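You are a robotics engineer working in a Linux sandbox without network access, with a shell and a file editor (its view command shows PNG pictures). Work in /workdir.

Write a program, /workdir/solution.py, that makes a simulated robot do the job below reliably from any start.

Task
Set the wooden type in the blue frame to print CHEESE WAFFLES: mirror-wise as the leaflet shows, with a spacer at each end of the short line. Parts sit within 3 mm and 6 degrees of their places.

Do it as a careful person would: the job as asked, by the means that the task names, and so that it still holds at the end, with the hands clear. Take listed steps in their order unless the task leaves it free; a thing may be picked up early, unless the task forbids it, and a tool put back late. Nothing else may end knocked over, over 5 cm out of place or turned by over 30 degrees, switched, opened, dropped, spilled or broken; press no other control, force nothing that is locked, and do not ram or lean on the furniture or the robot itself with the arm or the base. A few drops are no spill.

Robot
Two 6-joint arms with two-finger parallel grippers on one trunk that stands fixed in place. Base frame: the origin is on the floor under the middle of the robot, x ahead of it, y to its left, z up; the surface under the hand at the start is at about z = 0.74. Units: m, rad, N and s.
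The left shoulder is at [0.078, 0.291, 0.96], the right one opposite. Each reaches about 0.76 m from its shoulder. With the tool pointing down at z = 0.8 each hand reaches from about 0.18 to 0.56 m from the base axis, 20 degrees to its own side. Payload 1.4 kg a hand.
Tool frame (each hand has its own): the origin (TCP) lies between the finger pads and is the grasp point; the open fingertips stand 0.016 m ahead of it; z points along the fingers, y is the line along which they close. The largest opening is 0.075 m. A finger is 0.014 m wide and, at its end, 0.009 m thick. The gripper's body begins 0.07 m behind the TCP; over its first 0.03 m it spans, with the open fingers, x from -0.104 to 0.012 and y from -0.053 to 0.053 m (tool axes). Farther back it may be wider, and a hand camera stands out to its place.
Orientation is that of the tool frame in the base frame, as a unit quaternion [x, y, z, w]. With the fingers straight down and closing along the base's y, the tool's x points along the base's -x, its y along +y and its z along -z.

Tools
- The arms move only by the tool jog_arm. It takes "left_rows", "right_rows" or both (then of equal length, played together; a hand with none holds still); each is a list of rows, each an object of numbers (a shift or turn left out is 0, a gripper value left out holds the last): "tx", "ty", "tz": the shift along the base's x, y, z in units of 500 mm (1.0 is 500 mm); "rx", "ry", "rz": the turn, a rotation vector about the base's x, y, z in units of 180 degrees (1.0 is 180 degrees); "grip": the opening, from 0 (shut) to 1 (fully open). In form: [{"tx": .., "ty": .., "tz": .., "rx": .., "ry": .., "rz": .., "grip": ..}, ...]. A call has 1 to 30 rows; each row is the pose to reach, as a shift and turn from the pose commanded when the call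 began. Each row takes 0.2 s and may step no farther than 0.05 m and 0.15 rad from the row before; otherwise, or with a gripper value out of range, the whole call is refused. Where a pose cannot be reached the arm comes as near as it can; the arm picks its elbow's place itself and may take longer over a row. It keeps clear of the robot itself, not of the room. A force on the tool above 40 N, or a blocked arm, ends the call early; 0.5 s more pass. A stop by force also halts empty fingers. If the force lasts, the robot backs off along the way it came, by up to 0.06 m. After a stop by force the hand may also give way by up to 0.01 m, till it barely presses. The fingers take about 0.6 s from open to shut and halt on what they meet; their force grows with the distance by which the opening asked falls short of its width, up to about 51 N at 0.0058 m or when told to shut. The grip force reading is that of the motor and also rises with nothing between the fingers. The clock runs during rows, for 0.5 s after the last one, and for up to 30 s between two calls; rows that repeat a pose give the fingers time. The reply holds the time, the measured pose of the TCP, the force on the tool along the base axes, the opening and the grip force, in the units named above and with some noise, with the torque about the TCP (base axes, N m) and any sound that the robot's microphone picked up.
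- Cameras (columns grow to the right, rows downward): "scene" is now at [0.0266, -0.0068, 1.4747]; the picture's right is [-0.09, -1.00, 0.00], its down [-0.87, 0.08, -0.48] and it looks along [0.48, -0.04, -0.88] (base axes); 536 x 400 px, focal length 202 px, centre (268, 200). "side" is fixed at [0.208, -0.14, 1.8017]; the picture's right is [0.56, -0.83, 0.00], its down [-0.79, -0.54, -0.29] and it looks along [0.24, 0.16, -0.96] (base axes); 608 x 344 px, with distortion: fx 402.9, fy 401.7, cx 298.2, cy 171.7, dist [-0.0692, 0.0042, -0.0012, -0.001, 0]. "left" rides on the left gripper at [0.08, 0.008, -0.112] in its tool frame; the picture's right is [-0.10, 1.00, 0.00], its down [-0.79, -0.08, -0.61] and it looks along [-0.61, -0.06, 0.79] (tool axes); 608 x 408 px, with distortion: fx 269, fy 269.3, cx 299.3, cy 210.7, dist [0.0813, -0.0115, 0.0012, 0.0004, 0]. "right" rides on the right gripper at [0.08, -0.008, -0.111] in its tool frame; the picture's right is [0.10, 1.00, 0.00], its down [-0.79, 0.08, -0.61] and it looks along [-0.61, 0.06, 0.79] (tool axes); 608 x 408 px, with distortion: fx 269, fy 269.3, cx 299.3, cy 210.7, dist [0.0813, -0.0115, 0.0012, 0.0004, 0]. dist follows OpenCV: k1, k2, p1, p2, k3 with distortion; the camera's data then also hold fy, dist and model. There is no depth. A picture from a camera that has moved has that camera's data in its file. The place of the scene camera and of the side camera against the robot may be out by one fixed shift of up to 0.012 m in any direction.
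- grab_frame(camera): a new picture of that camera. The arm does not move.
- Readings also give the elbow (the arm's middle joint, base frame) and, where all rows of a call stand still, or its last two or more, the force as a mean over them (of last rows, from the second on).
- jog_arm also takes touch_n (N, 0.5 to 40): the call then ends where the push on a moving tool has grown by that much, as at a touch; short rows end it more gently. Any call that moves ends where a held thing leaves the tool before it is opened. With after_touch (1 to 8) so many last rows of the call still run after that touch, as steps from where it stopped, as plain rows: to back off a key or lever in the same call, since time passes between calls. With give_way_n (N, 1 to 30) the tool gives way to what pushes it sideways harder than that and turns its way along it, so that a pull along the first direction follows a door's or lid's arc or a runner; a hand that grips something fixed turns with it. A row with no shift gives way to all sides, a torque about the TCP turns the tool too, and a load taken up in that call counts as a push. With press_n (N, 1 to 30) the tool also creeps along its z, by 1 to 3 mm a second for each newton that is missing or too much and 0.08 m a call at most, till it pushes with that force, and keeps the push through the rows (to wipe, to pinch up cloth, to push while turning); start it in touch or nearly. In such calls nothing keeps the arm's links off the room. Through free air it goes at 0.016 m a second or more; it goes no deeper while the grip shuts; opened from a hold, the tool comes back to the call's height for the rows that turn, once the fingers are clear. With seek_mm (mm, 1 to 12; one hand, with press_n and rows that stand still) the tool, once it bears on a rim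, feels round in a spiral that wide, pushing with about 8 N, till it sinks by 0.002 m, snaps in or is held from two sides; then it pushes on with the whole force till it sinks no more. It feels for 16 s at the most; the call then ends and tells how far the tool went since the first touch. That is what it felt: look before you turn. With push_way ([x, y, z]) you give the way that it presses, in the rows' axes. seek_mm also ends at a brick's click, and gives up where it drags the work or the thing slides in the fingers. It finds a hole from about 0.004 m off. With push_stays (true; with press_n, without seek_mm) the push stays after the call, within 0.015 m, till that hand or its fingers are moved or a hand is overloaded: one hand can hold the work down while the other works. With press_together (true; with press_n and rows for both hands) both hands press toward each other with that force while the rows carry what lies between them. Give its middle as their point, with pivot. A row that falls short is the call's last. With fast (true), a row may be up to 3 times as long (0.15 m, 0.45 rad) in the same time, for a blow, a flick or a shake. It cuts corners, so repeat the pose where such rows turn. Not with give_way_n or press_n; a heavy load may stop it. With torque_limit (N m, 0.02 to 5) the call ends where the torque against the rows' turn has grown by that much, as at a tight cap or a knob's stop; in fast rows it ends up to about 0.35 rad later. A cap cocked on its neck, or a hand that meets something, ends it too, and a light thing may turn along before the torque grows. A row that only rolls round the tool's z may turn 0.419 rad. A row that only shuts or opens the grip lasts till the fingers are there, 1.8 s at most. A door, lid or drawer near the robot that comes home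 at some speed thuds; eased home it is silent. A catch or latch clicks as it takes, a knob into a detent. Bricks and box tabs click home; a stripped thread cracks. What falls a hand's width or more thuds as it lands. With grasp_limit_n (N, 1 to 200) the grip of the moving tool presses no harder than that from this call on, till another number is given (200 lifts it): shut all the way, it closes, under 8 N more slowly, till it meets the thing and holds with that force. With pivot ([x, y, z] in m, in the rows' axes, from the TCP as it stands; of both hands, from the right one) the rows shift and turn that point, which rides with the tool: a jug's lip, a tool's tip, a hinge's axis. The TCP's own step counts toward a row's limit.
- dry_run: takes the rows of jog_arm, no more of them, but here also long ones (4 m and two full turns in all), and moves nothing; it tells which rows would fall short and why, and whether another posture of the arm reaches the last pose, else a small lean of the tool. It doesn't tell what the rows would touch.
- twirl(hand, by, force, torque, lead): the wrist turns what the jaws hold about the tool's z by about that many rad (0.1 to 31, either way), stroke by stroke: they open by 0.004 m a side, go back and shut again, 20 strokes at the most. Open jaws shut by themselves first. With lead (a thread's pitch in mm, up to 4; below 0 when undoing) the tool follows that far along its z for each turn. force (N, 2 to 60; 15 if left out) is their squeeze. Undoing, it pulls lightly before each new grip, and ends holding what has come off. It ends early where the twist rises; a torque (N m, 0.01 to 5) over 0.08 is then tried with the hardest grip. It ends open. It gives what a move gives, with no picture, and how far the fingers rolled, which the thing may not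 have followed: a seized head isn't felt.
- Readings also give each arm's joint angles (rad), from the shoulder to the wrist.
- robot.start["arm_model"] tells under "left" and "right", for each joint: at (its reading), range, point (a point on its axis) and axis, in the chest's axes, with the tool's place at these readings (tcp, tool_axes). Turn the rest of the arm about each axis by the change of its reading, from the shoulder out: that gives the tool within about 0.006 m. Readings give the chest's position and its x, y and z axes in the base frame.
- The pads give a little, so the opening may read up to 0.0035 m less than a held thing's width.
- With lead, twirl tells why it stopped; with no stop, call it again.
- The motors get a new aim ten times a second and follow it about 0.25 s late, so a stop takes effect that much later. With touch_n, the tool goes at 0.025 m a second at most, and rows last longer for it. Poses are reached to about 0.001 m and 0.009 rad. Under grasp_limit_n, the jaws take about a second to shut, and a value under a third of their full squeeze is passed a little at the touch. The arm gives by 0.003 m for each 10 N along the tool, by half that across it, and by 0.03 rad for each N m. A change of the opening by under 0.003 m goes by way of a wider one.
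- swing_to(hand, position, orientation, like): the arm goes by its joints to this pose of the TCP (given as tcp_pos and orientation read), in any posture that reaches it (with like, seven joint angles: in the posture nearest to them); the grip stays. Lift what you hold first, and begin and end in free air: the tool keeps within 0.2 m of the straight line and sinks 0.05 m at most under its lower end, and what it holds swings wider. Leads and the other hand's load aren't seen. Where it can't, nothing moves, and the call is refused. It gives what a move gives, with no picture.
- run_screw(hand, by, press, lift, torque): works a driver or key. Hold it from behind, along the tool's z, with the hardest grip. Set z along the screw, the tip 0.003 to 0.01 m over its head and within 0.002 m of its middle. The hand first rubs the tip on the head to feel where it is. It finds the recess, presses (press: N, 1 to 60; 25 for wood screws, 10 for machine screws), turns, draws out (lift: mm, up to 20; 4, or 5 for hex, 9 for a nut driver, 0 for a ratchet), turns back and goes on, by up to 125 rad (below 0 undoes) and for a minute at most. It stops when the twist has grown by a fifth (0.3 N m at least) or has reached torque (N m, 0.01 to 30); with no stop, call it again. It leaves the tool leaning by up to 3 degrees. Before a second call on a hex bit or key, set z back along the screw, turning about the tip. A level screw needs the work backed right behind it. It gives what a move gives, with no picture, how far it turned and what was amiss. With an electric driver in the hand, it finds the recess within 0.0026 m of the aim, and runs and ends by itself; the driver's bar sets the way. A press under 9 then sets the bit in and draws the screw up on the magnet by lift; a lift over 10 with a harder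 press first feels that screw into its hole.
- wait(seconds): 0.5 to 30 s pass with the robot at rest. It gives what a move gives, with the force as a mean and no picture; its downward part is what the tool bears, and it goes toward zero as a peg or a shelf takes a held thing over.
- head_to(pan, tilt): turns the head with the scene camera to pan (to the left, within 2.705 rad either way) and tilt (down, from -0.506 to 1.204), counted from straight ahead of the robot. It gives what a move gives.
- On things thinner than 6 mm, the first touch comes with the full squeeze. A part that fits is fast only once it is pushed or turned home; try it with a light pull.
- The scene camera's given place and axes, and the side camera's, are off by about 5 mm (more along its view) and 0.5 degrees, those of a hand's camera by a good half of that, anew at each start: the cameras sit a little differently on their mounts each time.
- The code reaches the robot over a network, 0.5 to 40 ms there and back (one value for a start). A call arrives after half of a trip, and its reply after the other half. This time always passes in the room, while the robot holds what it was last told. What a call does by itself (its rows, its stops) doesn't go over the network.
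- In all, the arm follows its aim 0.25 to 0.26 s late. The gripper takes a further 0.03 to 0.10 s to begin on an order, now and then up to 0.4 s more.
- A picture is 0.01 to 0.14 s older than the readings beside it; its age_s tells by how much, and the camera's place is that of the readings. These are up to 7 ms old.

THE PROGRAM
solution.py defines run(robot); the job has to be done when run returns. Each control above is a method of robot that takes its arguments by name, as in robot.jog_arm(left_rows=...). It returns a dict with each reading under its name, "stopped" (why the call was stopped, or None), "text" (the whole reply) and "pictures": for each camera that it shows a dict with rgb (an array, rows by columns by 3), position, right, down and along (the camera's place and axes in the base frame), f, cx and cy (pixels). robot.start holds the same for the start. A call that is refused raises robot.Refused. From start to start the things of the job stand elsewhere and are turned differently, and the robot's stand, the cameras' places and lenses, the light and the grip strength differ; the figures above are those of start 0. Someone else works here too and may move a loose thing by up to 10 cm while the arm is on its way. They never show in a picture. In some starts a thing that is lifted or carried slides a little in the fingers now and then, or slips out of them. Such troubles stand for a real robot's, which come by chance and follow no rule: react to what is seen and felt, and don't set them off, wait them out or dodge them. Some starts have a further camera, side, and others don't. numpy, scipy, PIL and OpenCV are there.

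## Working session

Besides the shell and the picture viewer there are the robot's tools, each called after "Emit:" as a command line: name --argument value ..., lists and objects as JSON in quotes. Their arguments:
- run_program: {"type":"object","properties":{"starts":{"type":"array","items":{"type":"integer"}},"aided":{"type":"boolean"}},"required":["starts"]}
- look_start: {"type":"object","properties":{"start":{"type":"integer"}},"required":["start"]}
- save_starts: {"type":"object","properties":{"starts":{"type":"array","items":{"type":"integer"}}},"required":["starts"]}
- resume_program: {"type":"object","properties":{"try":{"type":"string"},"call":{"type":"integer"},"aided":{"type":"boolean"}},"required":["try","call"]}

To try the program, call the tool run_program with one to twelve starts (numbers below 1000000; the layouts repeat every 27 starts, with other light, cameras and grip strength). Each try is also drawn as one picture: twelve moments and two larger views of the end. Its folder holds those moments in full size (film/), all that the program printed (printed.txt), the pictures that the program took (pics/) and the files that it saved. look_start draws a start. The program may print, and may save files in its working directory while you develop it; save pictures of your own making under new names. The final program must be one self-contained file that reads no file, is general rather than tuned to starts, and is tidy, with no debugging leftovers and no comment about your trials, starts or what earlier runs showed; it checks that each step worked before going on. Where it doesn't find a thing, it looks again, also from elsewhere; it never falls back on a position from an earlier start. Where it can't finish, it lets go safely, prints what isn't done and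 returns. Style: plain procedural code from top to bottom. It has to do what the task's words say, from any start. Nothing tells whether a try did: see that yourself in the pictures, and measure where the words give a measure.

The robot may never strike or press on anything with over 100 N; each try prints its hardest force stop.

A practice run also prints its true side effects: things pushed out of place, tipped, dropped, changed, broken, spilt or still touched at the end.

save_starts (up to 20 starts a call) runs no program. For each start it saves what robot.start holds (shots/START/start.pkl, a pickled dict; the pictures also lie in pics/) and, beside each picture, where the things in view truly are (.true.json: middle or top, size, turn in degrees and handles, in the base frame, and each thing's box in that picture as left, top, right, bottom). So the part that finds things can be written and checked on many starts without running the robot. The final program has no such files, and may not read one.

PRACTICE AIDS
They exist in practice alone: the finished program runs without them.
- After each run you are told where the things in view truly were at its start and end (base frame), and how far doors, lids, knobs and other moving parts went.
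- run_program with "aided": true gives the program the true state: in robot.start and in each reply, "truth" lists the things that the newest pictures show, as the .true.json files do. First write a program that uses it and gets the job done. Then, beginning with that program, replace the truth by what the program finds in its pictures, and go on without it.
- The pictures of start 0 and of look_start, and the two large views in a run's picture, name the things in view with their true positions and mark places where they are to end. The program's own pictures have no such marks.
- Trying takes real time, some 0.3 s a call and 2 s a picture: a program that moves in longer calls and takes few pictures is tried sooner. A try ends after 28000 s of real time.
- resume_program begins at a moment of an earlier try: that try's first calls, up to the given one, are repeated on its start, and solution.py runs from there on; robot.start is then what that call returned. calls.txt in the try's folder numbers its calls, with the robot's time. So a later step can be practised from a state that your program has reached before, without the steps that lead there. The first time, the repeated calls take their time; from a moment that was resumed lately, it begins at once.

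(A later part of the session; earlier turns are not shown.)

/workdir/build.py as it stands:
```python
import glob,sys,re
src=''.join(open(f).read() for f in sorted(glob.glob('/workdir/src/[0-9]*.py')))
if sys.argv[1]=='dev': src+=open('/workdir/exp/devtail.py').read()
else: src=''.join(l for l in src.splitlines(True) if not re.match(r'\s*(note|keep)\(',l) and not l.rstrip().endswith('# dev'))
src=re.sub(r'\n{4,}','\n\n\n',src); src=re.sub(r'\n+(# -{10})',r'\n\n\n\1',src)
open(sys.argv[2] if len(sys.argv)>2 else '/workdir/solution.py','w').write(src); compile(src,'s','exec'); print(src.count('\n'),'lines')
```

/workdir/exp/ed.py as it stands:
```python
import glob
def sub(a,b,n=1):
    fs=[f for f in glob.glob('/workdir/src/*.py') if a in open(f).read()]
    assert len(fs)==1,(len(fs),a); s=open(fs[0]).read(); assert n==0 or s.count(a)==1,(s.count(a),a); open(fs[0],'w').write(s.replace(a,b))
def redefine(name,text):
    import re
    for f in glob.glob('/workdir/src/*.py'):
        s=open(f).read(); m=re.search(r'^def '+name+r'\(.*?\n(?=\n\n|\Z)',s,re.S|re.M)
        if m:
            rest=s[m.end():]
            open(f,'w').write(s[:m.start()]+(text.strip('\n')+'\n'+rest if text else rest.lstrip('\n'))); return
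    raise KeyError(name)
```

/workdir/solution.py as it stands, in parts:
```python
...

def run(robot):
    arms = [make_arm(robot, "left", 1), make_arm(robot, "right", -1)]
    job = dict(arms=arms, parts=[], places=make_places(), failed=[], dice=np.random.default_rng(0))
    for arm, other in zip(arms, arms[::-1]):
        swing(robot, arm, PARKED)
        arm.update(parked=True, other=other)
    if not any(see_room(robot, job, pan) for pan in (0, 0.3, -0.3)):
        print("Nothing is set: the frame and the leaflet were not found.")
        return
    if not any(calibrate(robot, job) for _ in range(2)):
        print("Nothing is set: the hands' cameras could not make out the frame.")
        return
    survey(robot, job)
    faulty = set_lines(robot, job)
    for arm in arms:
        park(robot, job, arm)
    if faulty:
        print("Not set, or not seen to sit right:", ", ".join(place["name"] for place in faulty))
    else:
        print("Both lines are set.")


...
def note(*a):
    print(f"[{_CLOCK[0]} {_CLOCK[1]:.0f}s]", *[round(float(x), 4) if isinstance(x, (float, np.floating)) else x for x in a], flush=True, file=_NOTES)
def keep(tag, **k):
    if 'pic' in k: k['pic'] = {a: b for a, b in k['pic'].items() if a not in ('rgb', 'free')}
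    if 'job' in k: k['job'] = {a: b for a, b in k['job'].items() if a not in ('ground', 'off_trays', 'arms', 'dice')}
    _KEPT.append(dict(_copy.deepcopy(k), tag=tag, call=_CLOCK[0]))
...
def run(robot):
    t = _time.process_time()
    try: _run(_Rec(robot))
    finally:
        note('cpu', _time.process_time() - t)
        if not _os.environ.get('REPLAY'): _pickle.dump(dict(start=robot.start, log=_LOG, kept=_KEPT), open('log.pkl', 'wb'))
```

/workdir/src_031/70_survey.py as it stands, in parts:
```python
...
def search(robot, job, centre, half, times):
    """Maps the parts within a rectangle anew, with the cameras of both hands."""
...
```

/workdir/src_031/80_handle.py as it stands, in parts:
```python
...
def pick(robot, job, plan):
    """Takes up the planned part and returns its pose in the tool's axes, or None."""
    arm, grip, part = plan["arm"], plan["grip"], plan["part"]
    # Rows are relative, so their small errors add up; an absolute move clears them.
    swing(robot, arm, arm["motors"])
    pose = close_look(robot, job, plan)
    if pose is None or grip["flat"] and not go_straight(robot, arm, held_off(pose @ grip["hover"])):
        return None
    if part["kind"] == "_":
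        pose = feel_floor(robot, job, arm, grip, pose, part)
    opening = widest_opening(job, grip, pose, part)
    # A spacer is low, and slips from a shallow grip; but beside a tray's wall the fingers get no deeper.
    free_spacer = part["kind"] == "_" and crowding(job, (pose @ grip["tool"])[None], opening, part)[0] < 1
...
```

```bash
cd /workdir && ls runs | cut -c1-3 | uniq -c | tr '\n' ' '; echo; for k in DROPPED "TAKE OUT" tamped STOPPED REFUSED BADGRIP "NOT IN" TROUBLE "not seen"; do echo "$k: $(grep -l "$k" runs/0{19,20,23,26,27,29,30,31}_*/notes.txt 2>/dev/null | wc -l) runs, $(cat runs/0{19,20,23,26,27,29,30,31}_*/notes.txt | grep -c "$k") times"; done; grep -B6 DROPPED runs/0*/notes.txt | cut -c1-230 | tail -60
```

```text
      1 003       1 004       2 005       4 006      12 007       4 008       2 009       1 010       2 011       4 012       2 013       2 014       8 015      12 016      12 017      12 018      12 019      12 020       2 021       2 022      12 023       2 024       2 025      12 026      12 027       1 028      12 029      12 030      12 031 
DROPPED: 2 runs, 2 times
TAKE OUT: 3 runs, 5 times
tamped: 4 runs, 4 times
STOPPED: 7 runs, 9 times
REFUSED: 1 runs, 1 times
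BADGRIP: 28 runs, 46 times
NOT IN: 30 runs, 103 times
TROUBLE: 21 runs, 57 times
not seen: 39 runs, 77 times
runs/017_start70/notes.txt-[276 491s]    settle [ 1.3 -1.3  0.3  1.9 -2.6 -5.3]
runs/017_start70/notes.txt-[277 492s]    settle [  2.3  -2.5  -6.9 -17.3  -4.1   0. ]
runs/017_start70/notes.txt-[278 493s]    settle [  1.4  -1.9  -6.4 -17.7  -8.6  -0.4]
runs/017_start70/notes.txt-[279 494s]    settle [  1.4  -2.   -6.4 -17.3  -9.    0.9]
runs/017_start70/notes.txt-[283 500s]   gripped 26.9 [  2.3  -2.3  -7.1 -19.5 -14.5   1. ]
runs/017_start70/notes.txt-[284 502s] STOPPED jog_arm stopped in row 6 (right hand): the held thing left the tool; the commanded pose is now the measured one
runs/017_start70/notes.txt:[287 505s] DROPPED
--
runs/020_start259/notes.txt-[320 568s]    settle [  4.1  -1.5  -2.4  -7.6 -15.    3. ]
runs/020_start259/notes.txt-[321 569s]    settle [  3.   -1.1  -2.1  -6.3 -17.9  -0.8]
runs/020_start259/notes.txt-[322 570s]    settle [  3.8  -1.5  -2.3  -6.1 -17.6  -0.8]
runs/020_start259/notes.txt-[323 571s]    settle [  3.9  -1.5  -2.2  -6.4 -18.3  -0.8]
runs/020_start259/notes.txt-[324 572s]    settle [  3.3  -1.3  -1.9  -5.4 -15.6  -0.8]
runs/020_start259/notes.txt-[328 576s]   gripped 27.4 [  3.3  -1.6  -2.5  -8.7 -16.8  -1.3]
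runs/020_start259/notes.txt:[330 582s] DROPPED
--
runs/023_start264/notes.txt-[270 458s]   pinpoint 0.77 [-2.  2. -2. 40.]
runs/023_start264/notes.txt-[272 460s]   pinpoint 0.83 [-1. -2. -2. 40.]
runs/023_start264/notes.txt-[273 463s]    settle [-0.1 -2.2 -0.9 -0.7  1.3 -6.7]
runs/023_start264/notes.txt-[274 464s]    settle [-0.1 -0.2 -2.  -0.7  5.5 -0.3]
runs/023_start264/notes.txt-[277 469s]   gripped 26.6 [-3.2 -0.1 -4.8 -0.6 11.  -0.3]
runs/023_start264/notes.txt-[278 470s] STOPPED jog_arm stopped in row 5 (left hand): the held thing left the tool; the commanded pose is now the measured one
runs/023_start264/notes.txt:[282 474s] DROPPED
```

```bash
cd /workdir && python3 - <<'E'
import glob,re,numpy as np
rows=[]
for f in sorted(glob.glob('runs/0[123]*/notes.txt')):
    if f[5:8] not in ('019','020','023','026','027','029','030','031'): continue
    kind=None
    for l in open(f):
        m=re.search(r'PLAN (\S)',l)
        if m: kind=m.group(1)
        m=re.search(r'held ([\d.]+) \[(.*)\]',l)
        if m: rows.append((f[5:17],kind,float(m.group(1)),np.array(m.group(2).split(),float),l.split(']')[0]))
V=np.array([r[3] for r in rows]); K=np.array([r[1]!='_' for r in rows])
print(len(V)); print('blocks',V[K].mean(0).round(1),V[K].std(0).round(1)); print('spacers',V[~K].mean(0).round(1),V[~K].std(0).round(1))
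for r in rows:
    if r[1]!='_' and (abs(r[3][0])>3.5 or abs(r[3][2]-V[K,2].mean())>4.5 or abs(r[3][4]-V[K,4].mean())>130): print(r)
E
```

```text
1530
blocks [-0.8 -0.1 -1.5 -0.8 -4.9  5.6] [ 1.8  0.3  1.8 13.2 37.  16.1]
spacers [-0.3  0.  -0.6 -0.7  6.1 -4.4] [ 1.8  0.3  2.3 11.9 61.2 28.6]
('019_start216', 'W', 0.95, array([ -4.4,  -0.3,  -7.3,   4.1, -41.9,  35. ]), '[329 610s')
('019_start218', 'H', 0.94, array([ -3.6,  -0.2,  -5.4,  21.1, -27.4, -10.3]), '[153 282s')
('019_start218', 'W', 0.93, array([ -3.8,  -0.5,  -6.9,  -0.8, -43. ,   4.9]), '[446 811s')
('019_start218', 'A', 0.93, array([ -3.8,  -0.7,  -1.9, -19.7,   2.5,  19.2]), '[468 850s')
('019_start220', 'C', 0.92, array([-4.3, -0.4, -4.3, -9.9, -7.1, 10.3]), '[107 185s')
('019_start220', 'S', 0.94, array([ -4. ,  -0.5,  -4.6, -11.5, -37.7,   9.2]), '[197 357s')
('019_start220', 'F', 0.91, array([ -6. ,  -0.4,  -1.8, -23.4,  59.3,   2.8]), '[372 692s')
('019_start222', 'A', 0.94, array([ -4.3,   0.3,  -2.3,   6.9, -33.7, -12.7]), '[301 545s')
('019_start222', 'S', 0.83, array([-3.9, -0.1, -1.8, -2.3, -8. , 12.9]), '[460 829s')
('019_start226', 'E', 0.89, array([ -5.5,  -0.4,  -2.7, -13.8,  37.1,  27.1]), '[224 405s')
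('019_start226', 'W', 0.92, array([-6.5, -0.3, -3.6, 11.7, 32. , 19.2]), '[364 666s')
('019_start228', 'H', 0.91, array([-4.2, -0.4, -1.9,  1.4, 31.7,  9.9]), '[144 252s')
('019_start238', 'H', 0.96, array([-4.2,  0.1, -3.4,  6.3, 46.7, -9.8]), '[150 263s')
('019_start240', 'F', 0.71, array([ 1.6,  0.3,  3.1,  7.6, 21.9,  0.9]), '[450 832s')
('019_start242', 'S', 0.94, array([ -4.1,  -0.4,  -2. , -12.6,  73.1,  16.4]), '[197 358s')
('020_start244', 'H', 0.92, array([ -4. ,  -0.5,  -0.9, -17.3,  49.5,  22.2]), '[151 275s')
('020_start244', 'F', 0.94, array([ -3.3,  -0. ,  -6.2,  13.3, -11.1,  -7.6]), '[413 759s')
('020_start245', 'E', 0.88, array([-3.6,  0.1, -1.4,  0.8, 62.9, 18.8]), '[169 310s')
('020_start245', 'A', 0.96, array([ -3.7,   0. ,  -3.1,   3.4, -19.1,  21.4]), '[386 704s')
('020_start250', 'H', 0.81, array([-4.2, -0.3, -3.8, -1.8, 54.6, 18.8]), '[141 238s')
('020_start250', 'F', 0.89, array([ -4.5,  -0.3,  -1.6, -10.6,  46.5,  28.3]), '[370 667s')
('020_start252', 'H', 0.96, array([-4. , -0.3, -2.2, -5.3,  7. , 16.8]), '[156 280s')
('020_start252', 'W', 0.93, array([ -3.9,   0.1,  -7.8,   8. , -47.4,   0.2]), '[375 711s')
('020_start252', 'A', 0.95, array([ -4.9,   0. ,  -7.1,  33.6, -18.3, -29.6]), '[419 794s')
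('020_start254', 'H', 0.78, array([   1.7,    1.2,   -3. ,   53.1, -163.8,  -31.2]), '[130 237s')
('020_start254', 'A', 0.96, array([ -4.7,  -0.1,  -4.8,  -5.9, -19.7,  15.7]), '[328 589s')
('020_start257', 'E', 0.51, array([  2.8,   0.7,   4.5,  27.4,  14.6, -29.7]), '[190 356s')
('020_start257', 'W', 0.97, array([ -3.6,  -0.4,  -5.3, -11. , -22.2,   8. ]), '[335 627s')
('020_start258', 'H', 0.96, array([ -6. ,  -0.4,  -6.5,  -7.6, -25.8,  23.2]), '[145 261s')
('020_start258', 'A', 0.96, array([ -5.2,  -0.4,  -4.7,  -6.7, -35.1,   9.9]), '[640 1214s')
('020_start258', 'S', 0.9, array([-3.9, -0.1, -1.3, -5.4, 66.1, 13.7]), '[884 1619s')
('020_start260', 'H', 0.96, array([ -6.6,  -0.3,  -6.9,   1.4, -12.6,  -2.5]), '[192 330s')
('020_start260', 'W', 0.92, array([ -4.1,  -0.1,  -7.1,  11.1, -47.6,   9.2]), '[350 628s')
('023_start261', 'C', 0.95, array([-3.7, -0.1, -2.1,  1.4, 47.4, -5.3]), '[107 180s')
('023_start261', 'A', 0.92, array([ -5.6,  -0.1,  -7.7,  24.5, -15.2, -21.9]), '[411 701s')
('023_start261', 'S', 0.9, array([ -4.1,  -0.4,  -2.5, -21. ,  57. ,  23.1]), '[586 1029s')
('023_start263', 'C', 0.92, array([-5.6, -0.3, -2.7, -6. , 95.4, 13. ]), '[109 180s')
('023_start263', 'H', 0.93, array([-3.8, -0.3, -4.5, -2.1, -1.8,  4.3]), '[132 221s')
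('023_start263', 'E', 0.92, array([ -3.6,  -0.5,  -0.9, -19.2,  51.9,   5.4]), '[157 262s')
('023_start263', 'S', 0.87, array([ -5.4,  -0.3,  -0.5, -24.6, 153.3,  14.1]), '[203 350s')
('023_start263', 'E', 0.91, array([  3.6,  -0.5,  -0.5, -16. , -90.1, -25.7]), '[226 397s')
('023_start263', 'F', 0.88, array([ -6.3,  -0.3,  -1.6, -15.6, 105.8,  28.5]), '[373 670s')
('023_start264', 'H', 0.95, array([-5.5, -0.3, -2.2,  1.7, 50.8,  5. ]), '[154 255s')
('023_start264', 'S', 0.88, array([-3.9, -0.3, -0.4, -4.2, 95.3, 21.2]), '[234 390s')
('023_start266', 'H', 0.95, array([ -3.7,  -0.1,  -4.8,  10.1, -13.1,  -5.5]), '[150 255s')
('023_start266', 'E', 0.95, array([ -3.9,  -0.5,  -4. , -20.5, -15.2,  22.8]), '[172 294s')
('023_start266', 'A', 0.91, array([ -3.6,   0.2,  -2.2,  30.6,  55.1, -20.7]), '[353 621s')
('023_start272', 'H', 0.93, array([ -3.5,   0.1,  -6.8,  24.2, -84.2,  -0.5]), '[143 249s')
('023_start285', 'W', 0.97, array([-4.8, -0.2, -2.4, -6.8, -4.1, 16.5]), '[364 674s')
('023_start287', 'W', 0.92, array([ -4.5,  -0.5,  -7.1,  -9.9, -50.4,  13.3]), '[301 550s')
('023_start313', 'H', 0.93, array([ -3.7,  -0.2,  -5.4,  -9.6, -35. ,  -1. ]), '[149 250s')
('026_start353', 'H', 0.95, array([ -4.1,   0.1,  -7.4,  20. , -71.8,   0.3]), '[169 309s')
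('026_start356', 'C', 0.77, array([ 4.400e+00, -1.000e-01,  1.300e+00, -3.000e-01, -1.904e+02,
       -1.080e+01]), '[106 183s')
('026_start363', 'F', 0.63, array([ 4.3,  0. ,  1.9,  7.9,  9.7, 11.3]), '[466 875s')
('026_start363', 'S', 0.77, array([   4.3,   -0. ,    1. ,   -6.5, -163.2,  -11.6]), '[581 1097s')
('026_start366', 'A', 0.95, array([ -3.9,  -0. ,  -3.2,  -0.5, -26. ,  -8.6]), '[467 875s')
('026_start367', 'S', 0.95, array([-3.6,  0.1, -1.3, -5.2, 59.1, 13.1]), '[588 1086s')
('026_start372', 'H', 0.3, array([-3.6, -0.3, -0.2, -3.9, 64.9, 27.5]), '[148 253s')
('026_start372', 'E', 0.92, array([ -3.8,  -0.4,  -2.6, -14. ,  36.8,  10.6]), '[171 293s')
('026_start376', 'F', 0.94, array([ -4.8,   0.3,  -7.6,   6.8,  -9. , -24.3]), '[442 825s')
('026_start394', 'C', 0.89, array([ -1.5,  -0.1,  -6.9, -10.4, -26. ,   2.4]), '[129 228s')
('026_start394', 'H', 0.93, array([ -3.1,  -0. ,  -6.2,   6. , -58.4,  -2.4]), '[151 266s')
('026_start396', 'A', 0.94, array([ -5. ,  -0.5,  -6.4,   0.9, -19.4, -22.3]), '[510 953s')
('026_start399', 'W', 0.96, array([ -4.4,  -0.1,  -4. ,  18.6, -13.1, -25.7]), '[320 563s')
('026_start399', 'S', 0.91, array([ -3.8,  -1. ,  -0.8, -32.4,  68.1,  26.9]), '[482 856s')
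('026_start423', 'A', 0.9, array([ -4.3,  -0.5,  -7.8,  -8. , -35.7,  -1.1]), '[411 700s')
('027_start380', 'A', 0.93, array([-5.9, -0.2, -2.7,  4.2, 19.7,  5.6]), '[355 664s')
('027_start383', 'S', 0.85, array([ -6.2,  -0.2,  -2.2, -11.1,  56.1, -15.8]), '[509 914s')
('027_start403', 'F', 0.96, array([ -4.2,   0.2,  -5.6,  -0.1, -31.3, -61.9]), '[430 824s')
('027_start403', 'F', 0.96, array([ -3.9,   0.1,  -5.1, -13.5, -37.4, -46.2]), '[439 843s')
('027_start403', 'F', 0.96, array([ -4.2,   0.2,  -5.4,  -1.9, -22.4, -60.8]), '[446 857s')
('027_start477', 'C', 0.93, array([-4.1, -0.2, -0.9,  0.7, 92.4, 17.7]), '[106 188s')
('027_start477', 'H', 0.93, array([  -1.6,    0.4,   -6.1,   35. , -104.6,   -0.9]), '[129 231s')
('027_start504', 'H', 0.96, array([ -3. ,  -0.6,  -6.6,   0.3, -63.2,   4.5]), '[128 236s')
('027_start531', 'W', 0.85, array([  3.7,  -0.2,  -2.6,  -5.6, -16.1, -31.3]), '[308 563s')
('029_start540', 'H', 0.96, array([ -4. ,  -0.3,  -4.3,  -2.4, -40.4,  22.3]), '[149 269s')
('029_start550', 'H', 0.92, array([-5.6, -0.1, -2.3, -9.7, 38.9, 17.7]), '[157 270s')
('029_start550', 'E', 0.93, array([ -3.6,   0.4,  -3.7,  16. , -10.7,  11.9]), '[218 384s')
('029_start550', 'W', 0.77, array([-4.7, -0.3, -1.4, 11.4, 35.5, 83.8]), '[420 726s')
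('029_start550', 'F', 0.88, array([-3.7,  0.1, -1.8, -6.5, 33.8,  7.1]), '[543 955s')
('029_start555', 'E', 0.34, array([  4.2,  -0.1,   2.6,  -8.9, -54.5,   9. ]), '[543 994s')
('029_start556', 'H', 0.9, array([-4. , -0.2, -4.2,  0.9, 12.4, -2.9]), '[165 303s')
('029_start558', 'W', 0.88, array([  4.3,  -0.3,  -3. ,  -9. ,  -5.8, -25.6]), '[345 625s')
('029_start561', 'H', 0.95, array([-4.6, -0.5, -2.1,  0.7, 16.3, 24.7]), '[152 263s')
('029_start561', 'A', 0.94, array([ -5.4,  -0.4,  -6.9,  18.2, -23.8,  -9.5]), '[364 646s')
('029_start561', 'S', 0.97, array([ -3.6,  -0.5,  -2. , -10.2, -11.9,  32.4]), '[518 925s')
('029_start583', 'E', 0.89, array([  1.1,  -0.4,  -4.5, -10. , 135.4, -14.1]), '[189 337s')
('029_start583', 'S', 0.95, array([ -3.9,  -0.5,  -2.3, -16.7,  40.1,   9.4]), '[508 928s')
('029_start585', 'L', 0.69, array([  2.1,   0. ,   3.1, -14.4,  -7.1,   0.5]), '[494 866s')
('030_start543', 'E', 0.86, array([ -3.6,  -0.3,  -1.7, -11.5,  56.9,  16.2]), '[159 269s')
('030_start544', 'W', 0.57, array([ 1.600e+00,  1.000e-01, -4.600e+00, -7.300e+00, -1.895e+02,
       -4.740e+01]), '[334 590s')
('030_start546', 'H', 0.92, array([ -4.8,  -0.5,  -2. , -11.8,  54.9,  10.7]), '[141 228s')
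('030_start546', 'A', 0.95, array([ -5. ,  -0.2,  -3.5, -11.5, -51. ,  -3.2]), '[309 539s')
('030_start546', 'S', 0.94, array([-3.8, -0.2, -2. , -4.3, -7.4, 11.9]), '[460 804s')
('030_start548', 'F', 0.89, array([  3.8,  -0.5,  -1.5,  -4.9,  -2.1, -13.1]), '[355 619s')
('030_start548', 'S', 0.93, array([ -3.9,  -0.4,  -1.9, -18.3,  23.7,  15.4]), '[470 822s')
('030_start549', 'W', 0.93, array([ -2.8,   0. ,  -6.1,   4.8, -46.4,  32.8]), '[359 631s')
('030_start549', 'A', 0.91, array([ -4.5,  -0. ,  -7.4,  19.5, -29.3, -13.1]), '[398 707s')
('030_start551', 'A', 0.97, array([ -4.9,  -0.4,  -3.9, -19.9, -27. ,  -0.9]), '[350 580s')
('030_start552', 'L', 0.88, array([   3.9,   -0.7,    1.6,  -24.2, -265.5,  -27.4]), '[553 1021s')
('030_start577', 'E', 0.91, array([ -3.8,  -0.2,  -1.7, -11. ,  30.1,   9.1]), '[217 366s')
('030_start577', 'F', 0.88, array([ -3.6,  -0.3,  -1.9, -15.6,  10.5,  12. ]), '[513 880s')
('030_start582', 'H', 0.87, array([-4.9, -0.3, -0.8, -8.2, 64.5, 17.2]), '[141 237s')
('030_start582', 'W', 0.89, array([ -2.6,  -0.5,  -6.5, -11. , -97.4,  11.9]), '[413 701s')
('030_start582', 'A', 0.95, array([ -4.8,  -0.2,  -4.1,  -2.9, -20.6,  11. ]), '[451 771s')
('030_start604', 'A', 0.91, array([-4. , -0.6, -1.3, -5.2, 40.3, 21.6]), '[392 691s')
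('031_start633', 'H', 0.94, array([ -4.3,  -0. ,  -2.5,  -3.9, -10.9,  12.3]), '[162 301s')
('031_start634', 'H', 0.97, array([ -4.4,  -0.7,  -3.5, -20. , -17.8,  14.6]), '[174 320s')
('031_start634', 'F', 0.96, array([-3.7, -0.2, -2.3,  0.1, 37.3, -2.9]), '[449 813s')
('031_start635', 'W', 0.89, array([ -5.2,  -0.5,  -5.8, -34.8,  -2.6,  72.4]), '[360 650s')
('031_start635', 'W', 0.94, array([-4.9, -0.6, -4.9, -9. ,  2.9, 56.8]), '[369 668s')
('031_start635', 'F', 0.83, array([ -3.9,  -0.3,  -6.8, -15.1, -21.8,  19. ]), '[493 892s')
('031_start636', 'A', 0.96, array([ -4.1,  -0.5,  -3.5,  -7.8, -10.2,  -0.1]), '[455 822s')
('031_start638', 'H', 0.95, array([ -4.1,  -0.3,  -5.5,   4.3, -56.9, -10.5]), '[160 292s')
('031_start638', 'W', 0.87, array([-4.7, -0. , -5. , -8.5, 36. , 10.8]), '[359 639s')
('031_start641', 'S', 0.93, array([-3.6, -0.1, -4. , -1.9, 11.7, 15.7]), '[217 392s')
('031_start647', 'E', 0.95, array([ -4.4,  -0.4,  -4.1, -19.3,  17.8,  14.5]), '[247 453s')
```

```bash
cd /workdir && PYTHONPATH=exp python3 - <<'E'
from ed import *
sub('''    # Rows are relative, so their small errors add up; an absolute move clears them.
''','''    # Rows are relative; an absolute move keeps their small errors from adding up.
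''')
E
python3 build.py final /tmp/final.py && python3 exp/lint.py /tmp/final.py; grep -n "palette\|\"count\"\|\"explained\"\|doubt=\|\"score\"\]" /tmp/final.py | cut -c1-170; grep -nE "#|\"\"\"" /tmp/final.py | grep -iE "start |trial|run [0-9]|earlier|debug|dev|TODO" ; python3 -m pyflakes /tmp/final.py 2>&1 | head
```

```text
1708 lines
unused top []
unused keys []
long []
no doc ['turn', 'blend', 'look', 'run']
540:    return fit if fit and fit["share"] > 0.65 and fit["count"] > least else None
833:            parts.append(dict(kind=kind, score=score, doubt=doubt, top=top, yaw=yaw))
894:    palette = np.zeros((256, 1, 4), np.float32)
895:    palette[shown, 0] = np.c_[colours[:len(shown)], np.ones(len(shown))]
898:        painted = shrink(cv2.LUT(cv2.merge([draw(pic, shape, other, box)] * 4), palette), sigma)
901:    return dict(miss=target - basis @ colours, weight=weight, paint=paint, palette=palette[:9, 0, :3],
925:    return dict(pose=pic["pose"] @ start @ twist(x) @ inv(top), explained=explained, palette=match["palette"])
974:    if fit is None or fit["explained"] < 0.6:
1019:    if all(part["score"] + (part["kind"] != "_") < new["score"] + (new["kind"] != "_") for part in same):
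1050:        merge(job["parts"], dict(part, score=part["score"] + 0.3))
1424:            part.update(pose=shift(0, 0, -0.005) @ part["pose"], doubt=part["doubt"] + 0.3)
1452:    job["parts"].append(dict(kind=place["kind"], pose=levelled(tool_pose(arm) @ held, pose[2, 3]), score=1, doubt=0))
python3.13: No module named pyflakes
```

```bash
cd /workdir && PYTHONPATH=exp python3 - <<'E'
from ed import *
sub('''    return dict(miss=target - basis @ colours, weight=weight, paint=paint, palette=palette[:9, 0, :3],
                bare=(image - ground).reshape(-1, 3))''','''    return dict(miss=target - basis @ colours, weight=weight, paint=paint, bare=(image - ground).reshape(-1, 3))''')
sub('''explained=explained, palette=match["palette"])''','''explained=explained)''')
sub('''def run(robot):
''','''def run(robot):
    """Finds the frame, measures the arms against it, maps the loose parts, sets both lines and parks."""
''')
E
python3 build.py final && python3 exp/lint.py solution.py; grep -c "note(\|keep(" solution.py; grep -n "open(\|pickle\|print(" solution.py; rm -rf src_031; cp -r src src_032; cp solution.py final_032.py
```

```text
1708 lines
unused top []
unused keys []
long []
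no doc ['turn', 'blend', 'look']
0
1696:        print("Nothing is set: the frame and the leaflet were not found.")
1699:        print("Nothing is set: the hands' cameras could not make out the frame.")
1706:        print("Not set, or not seen to sit right:", ", ".join(place["name"] for place in faulty))
1708:        print("Both lines are set.")
```

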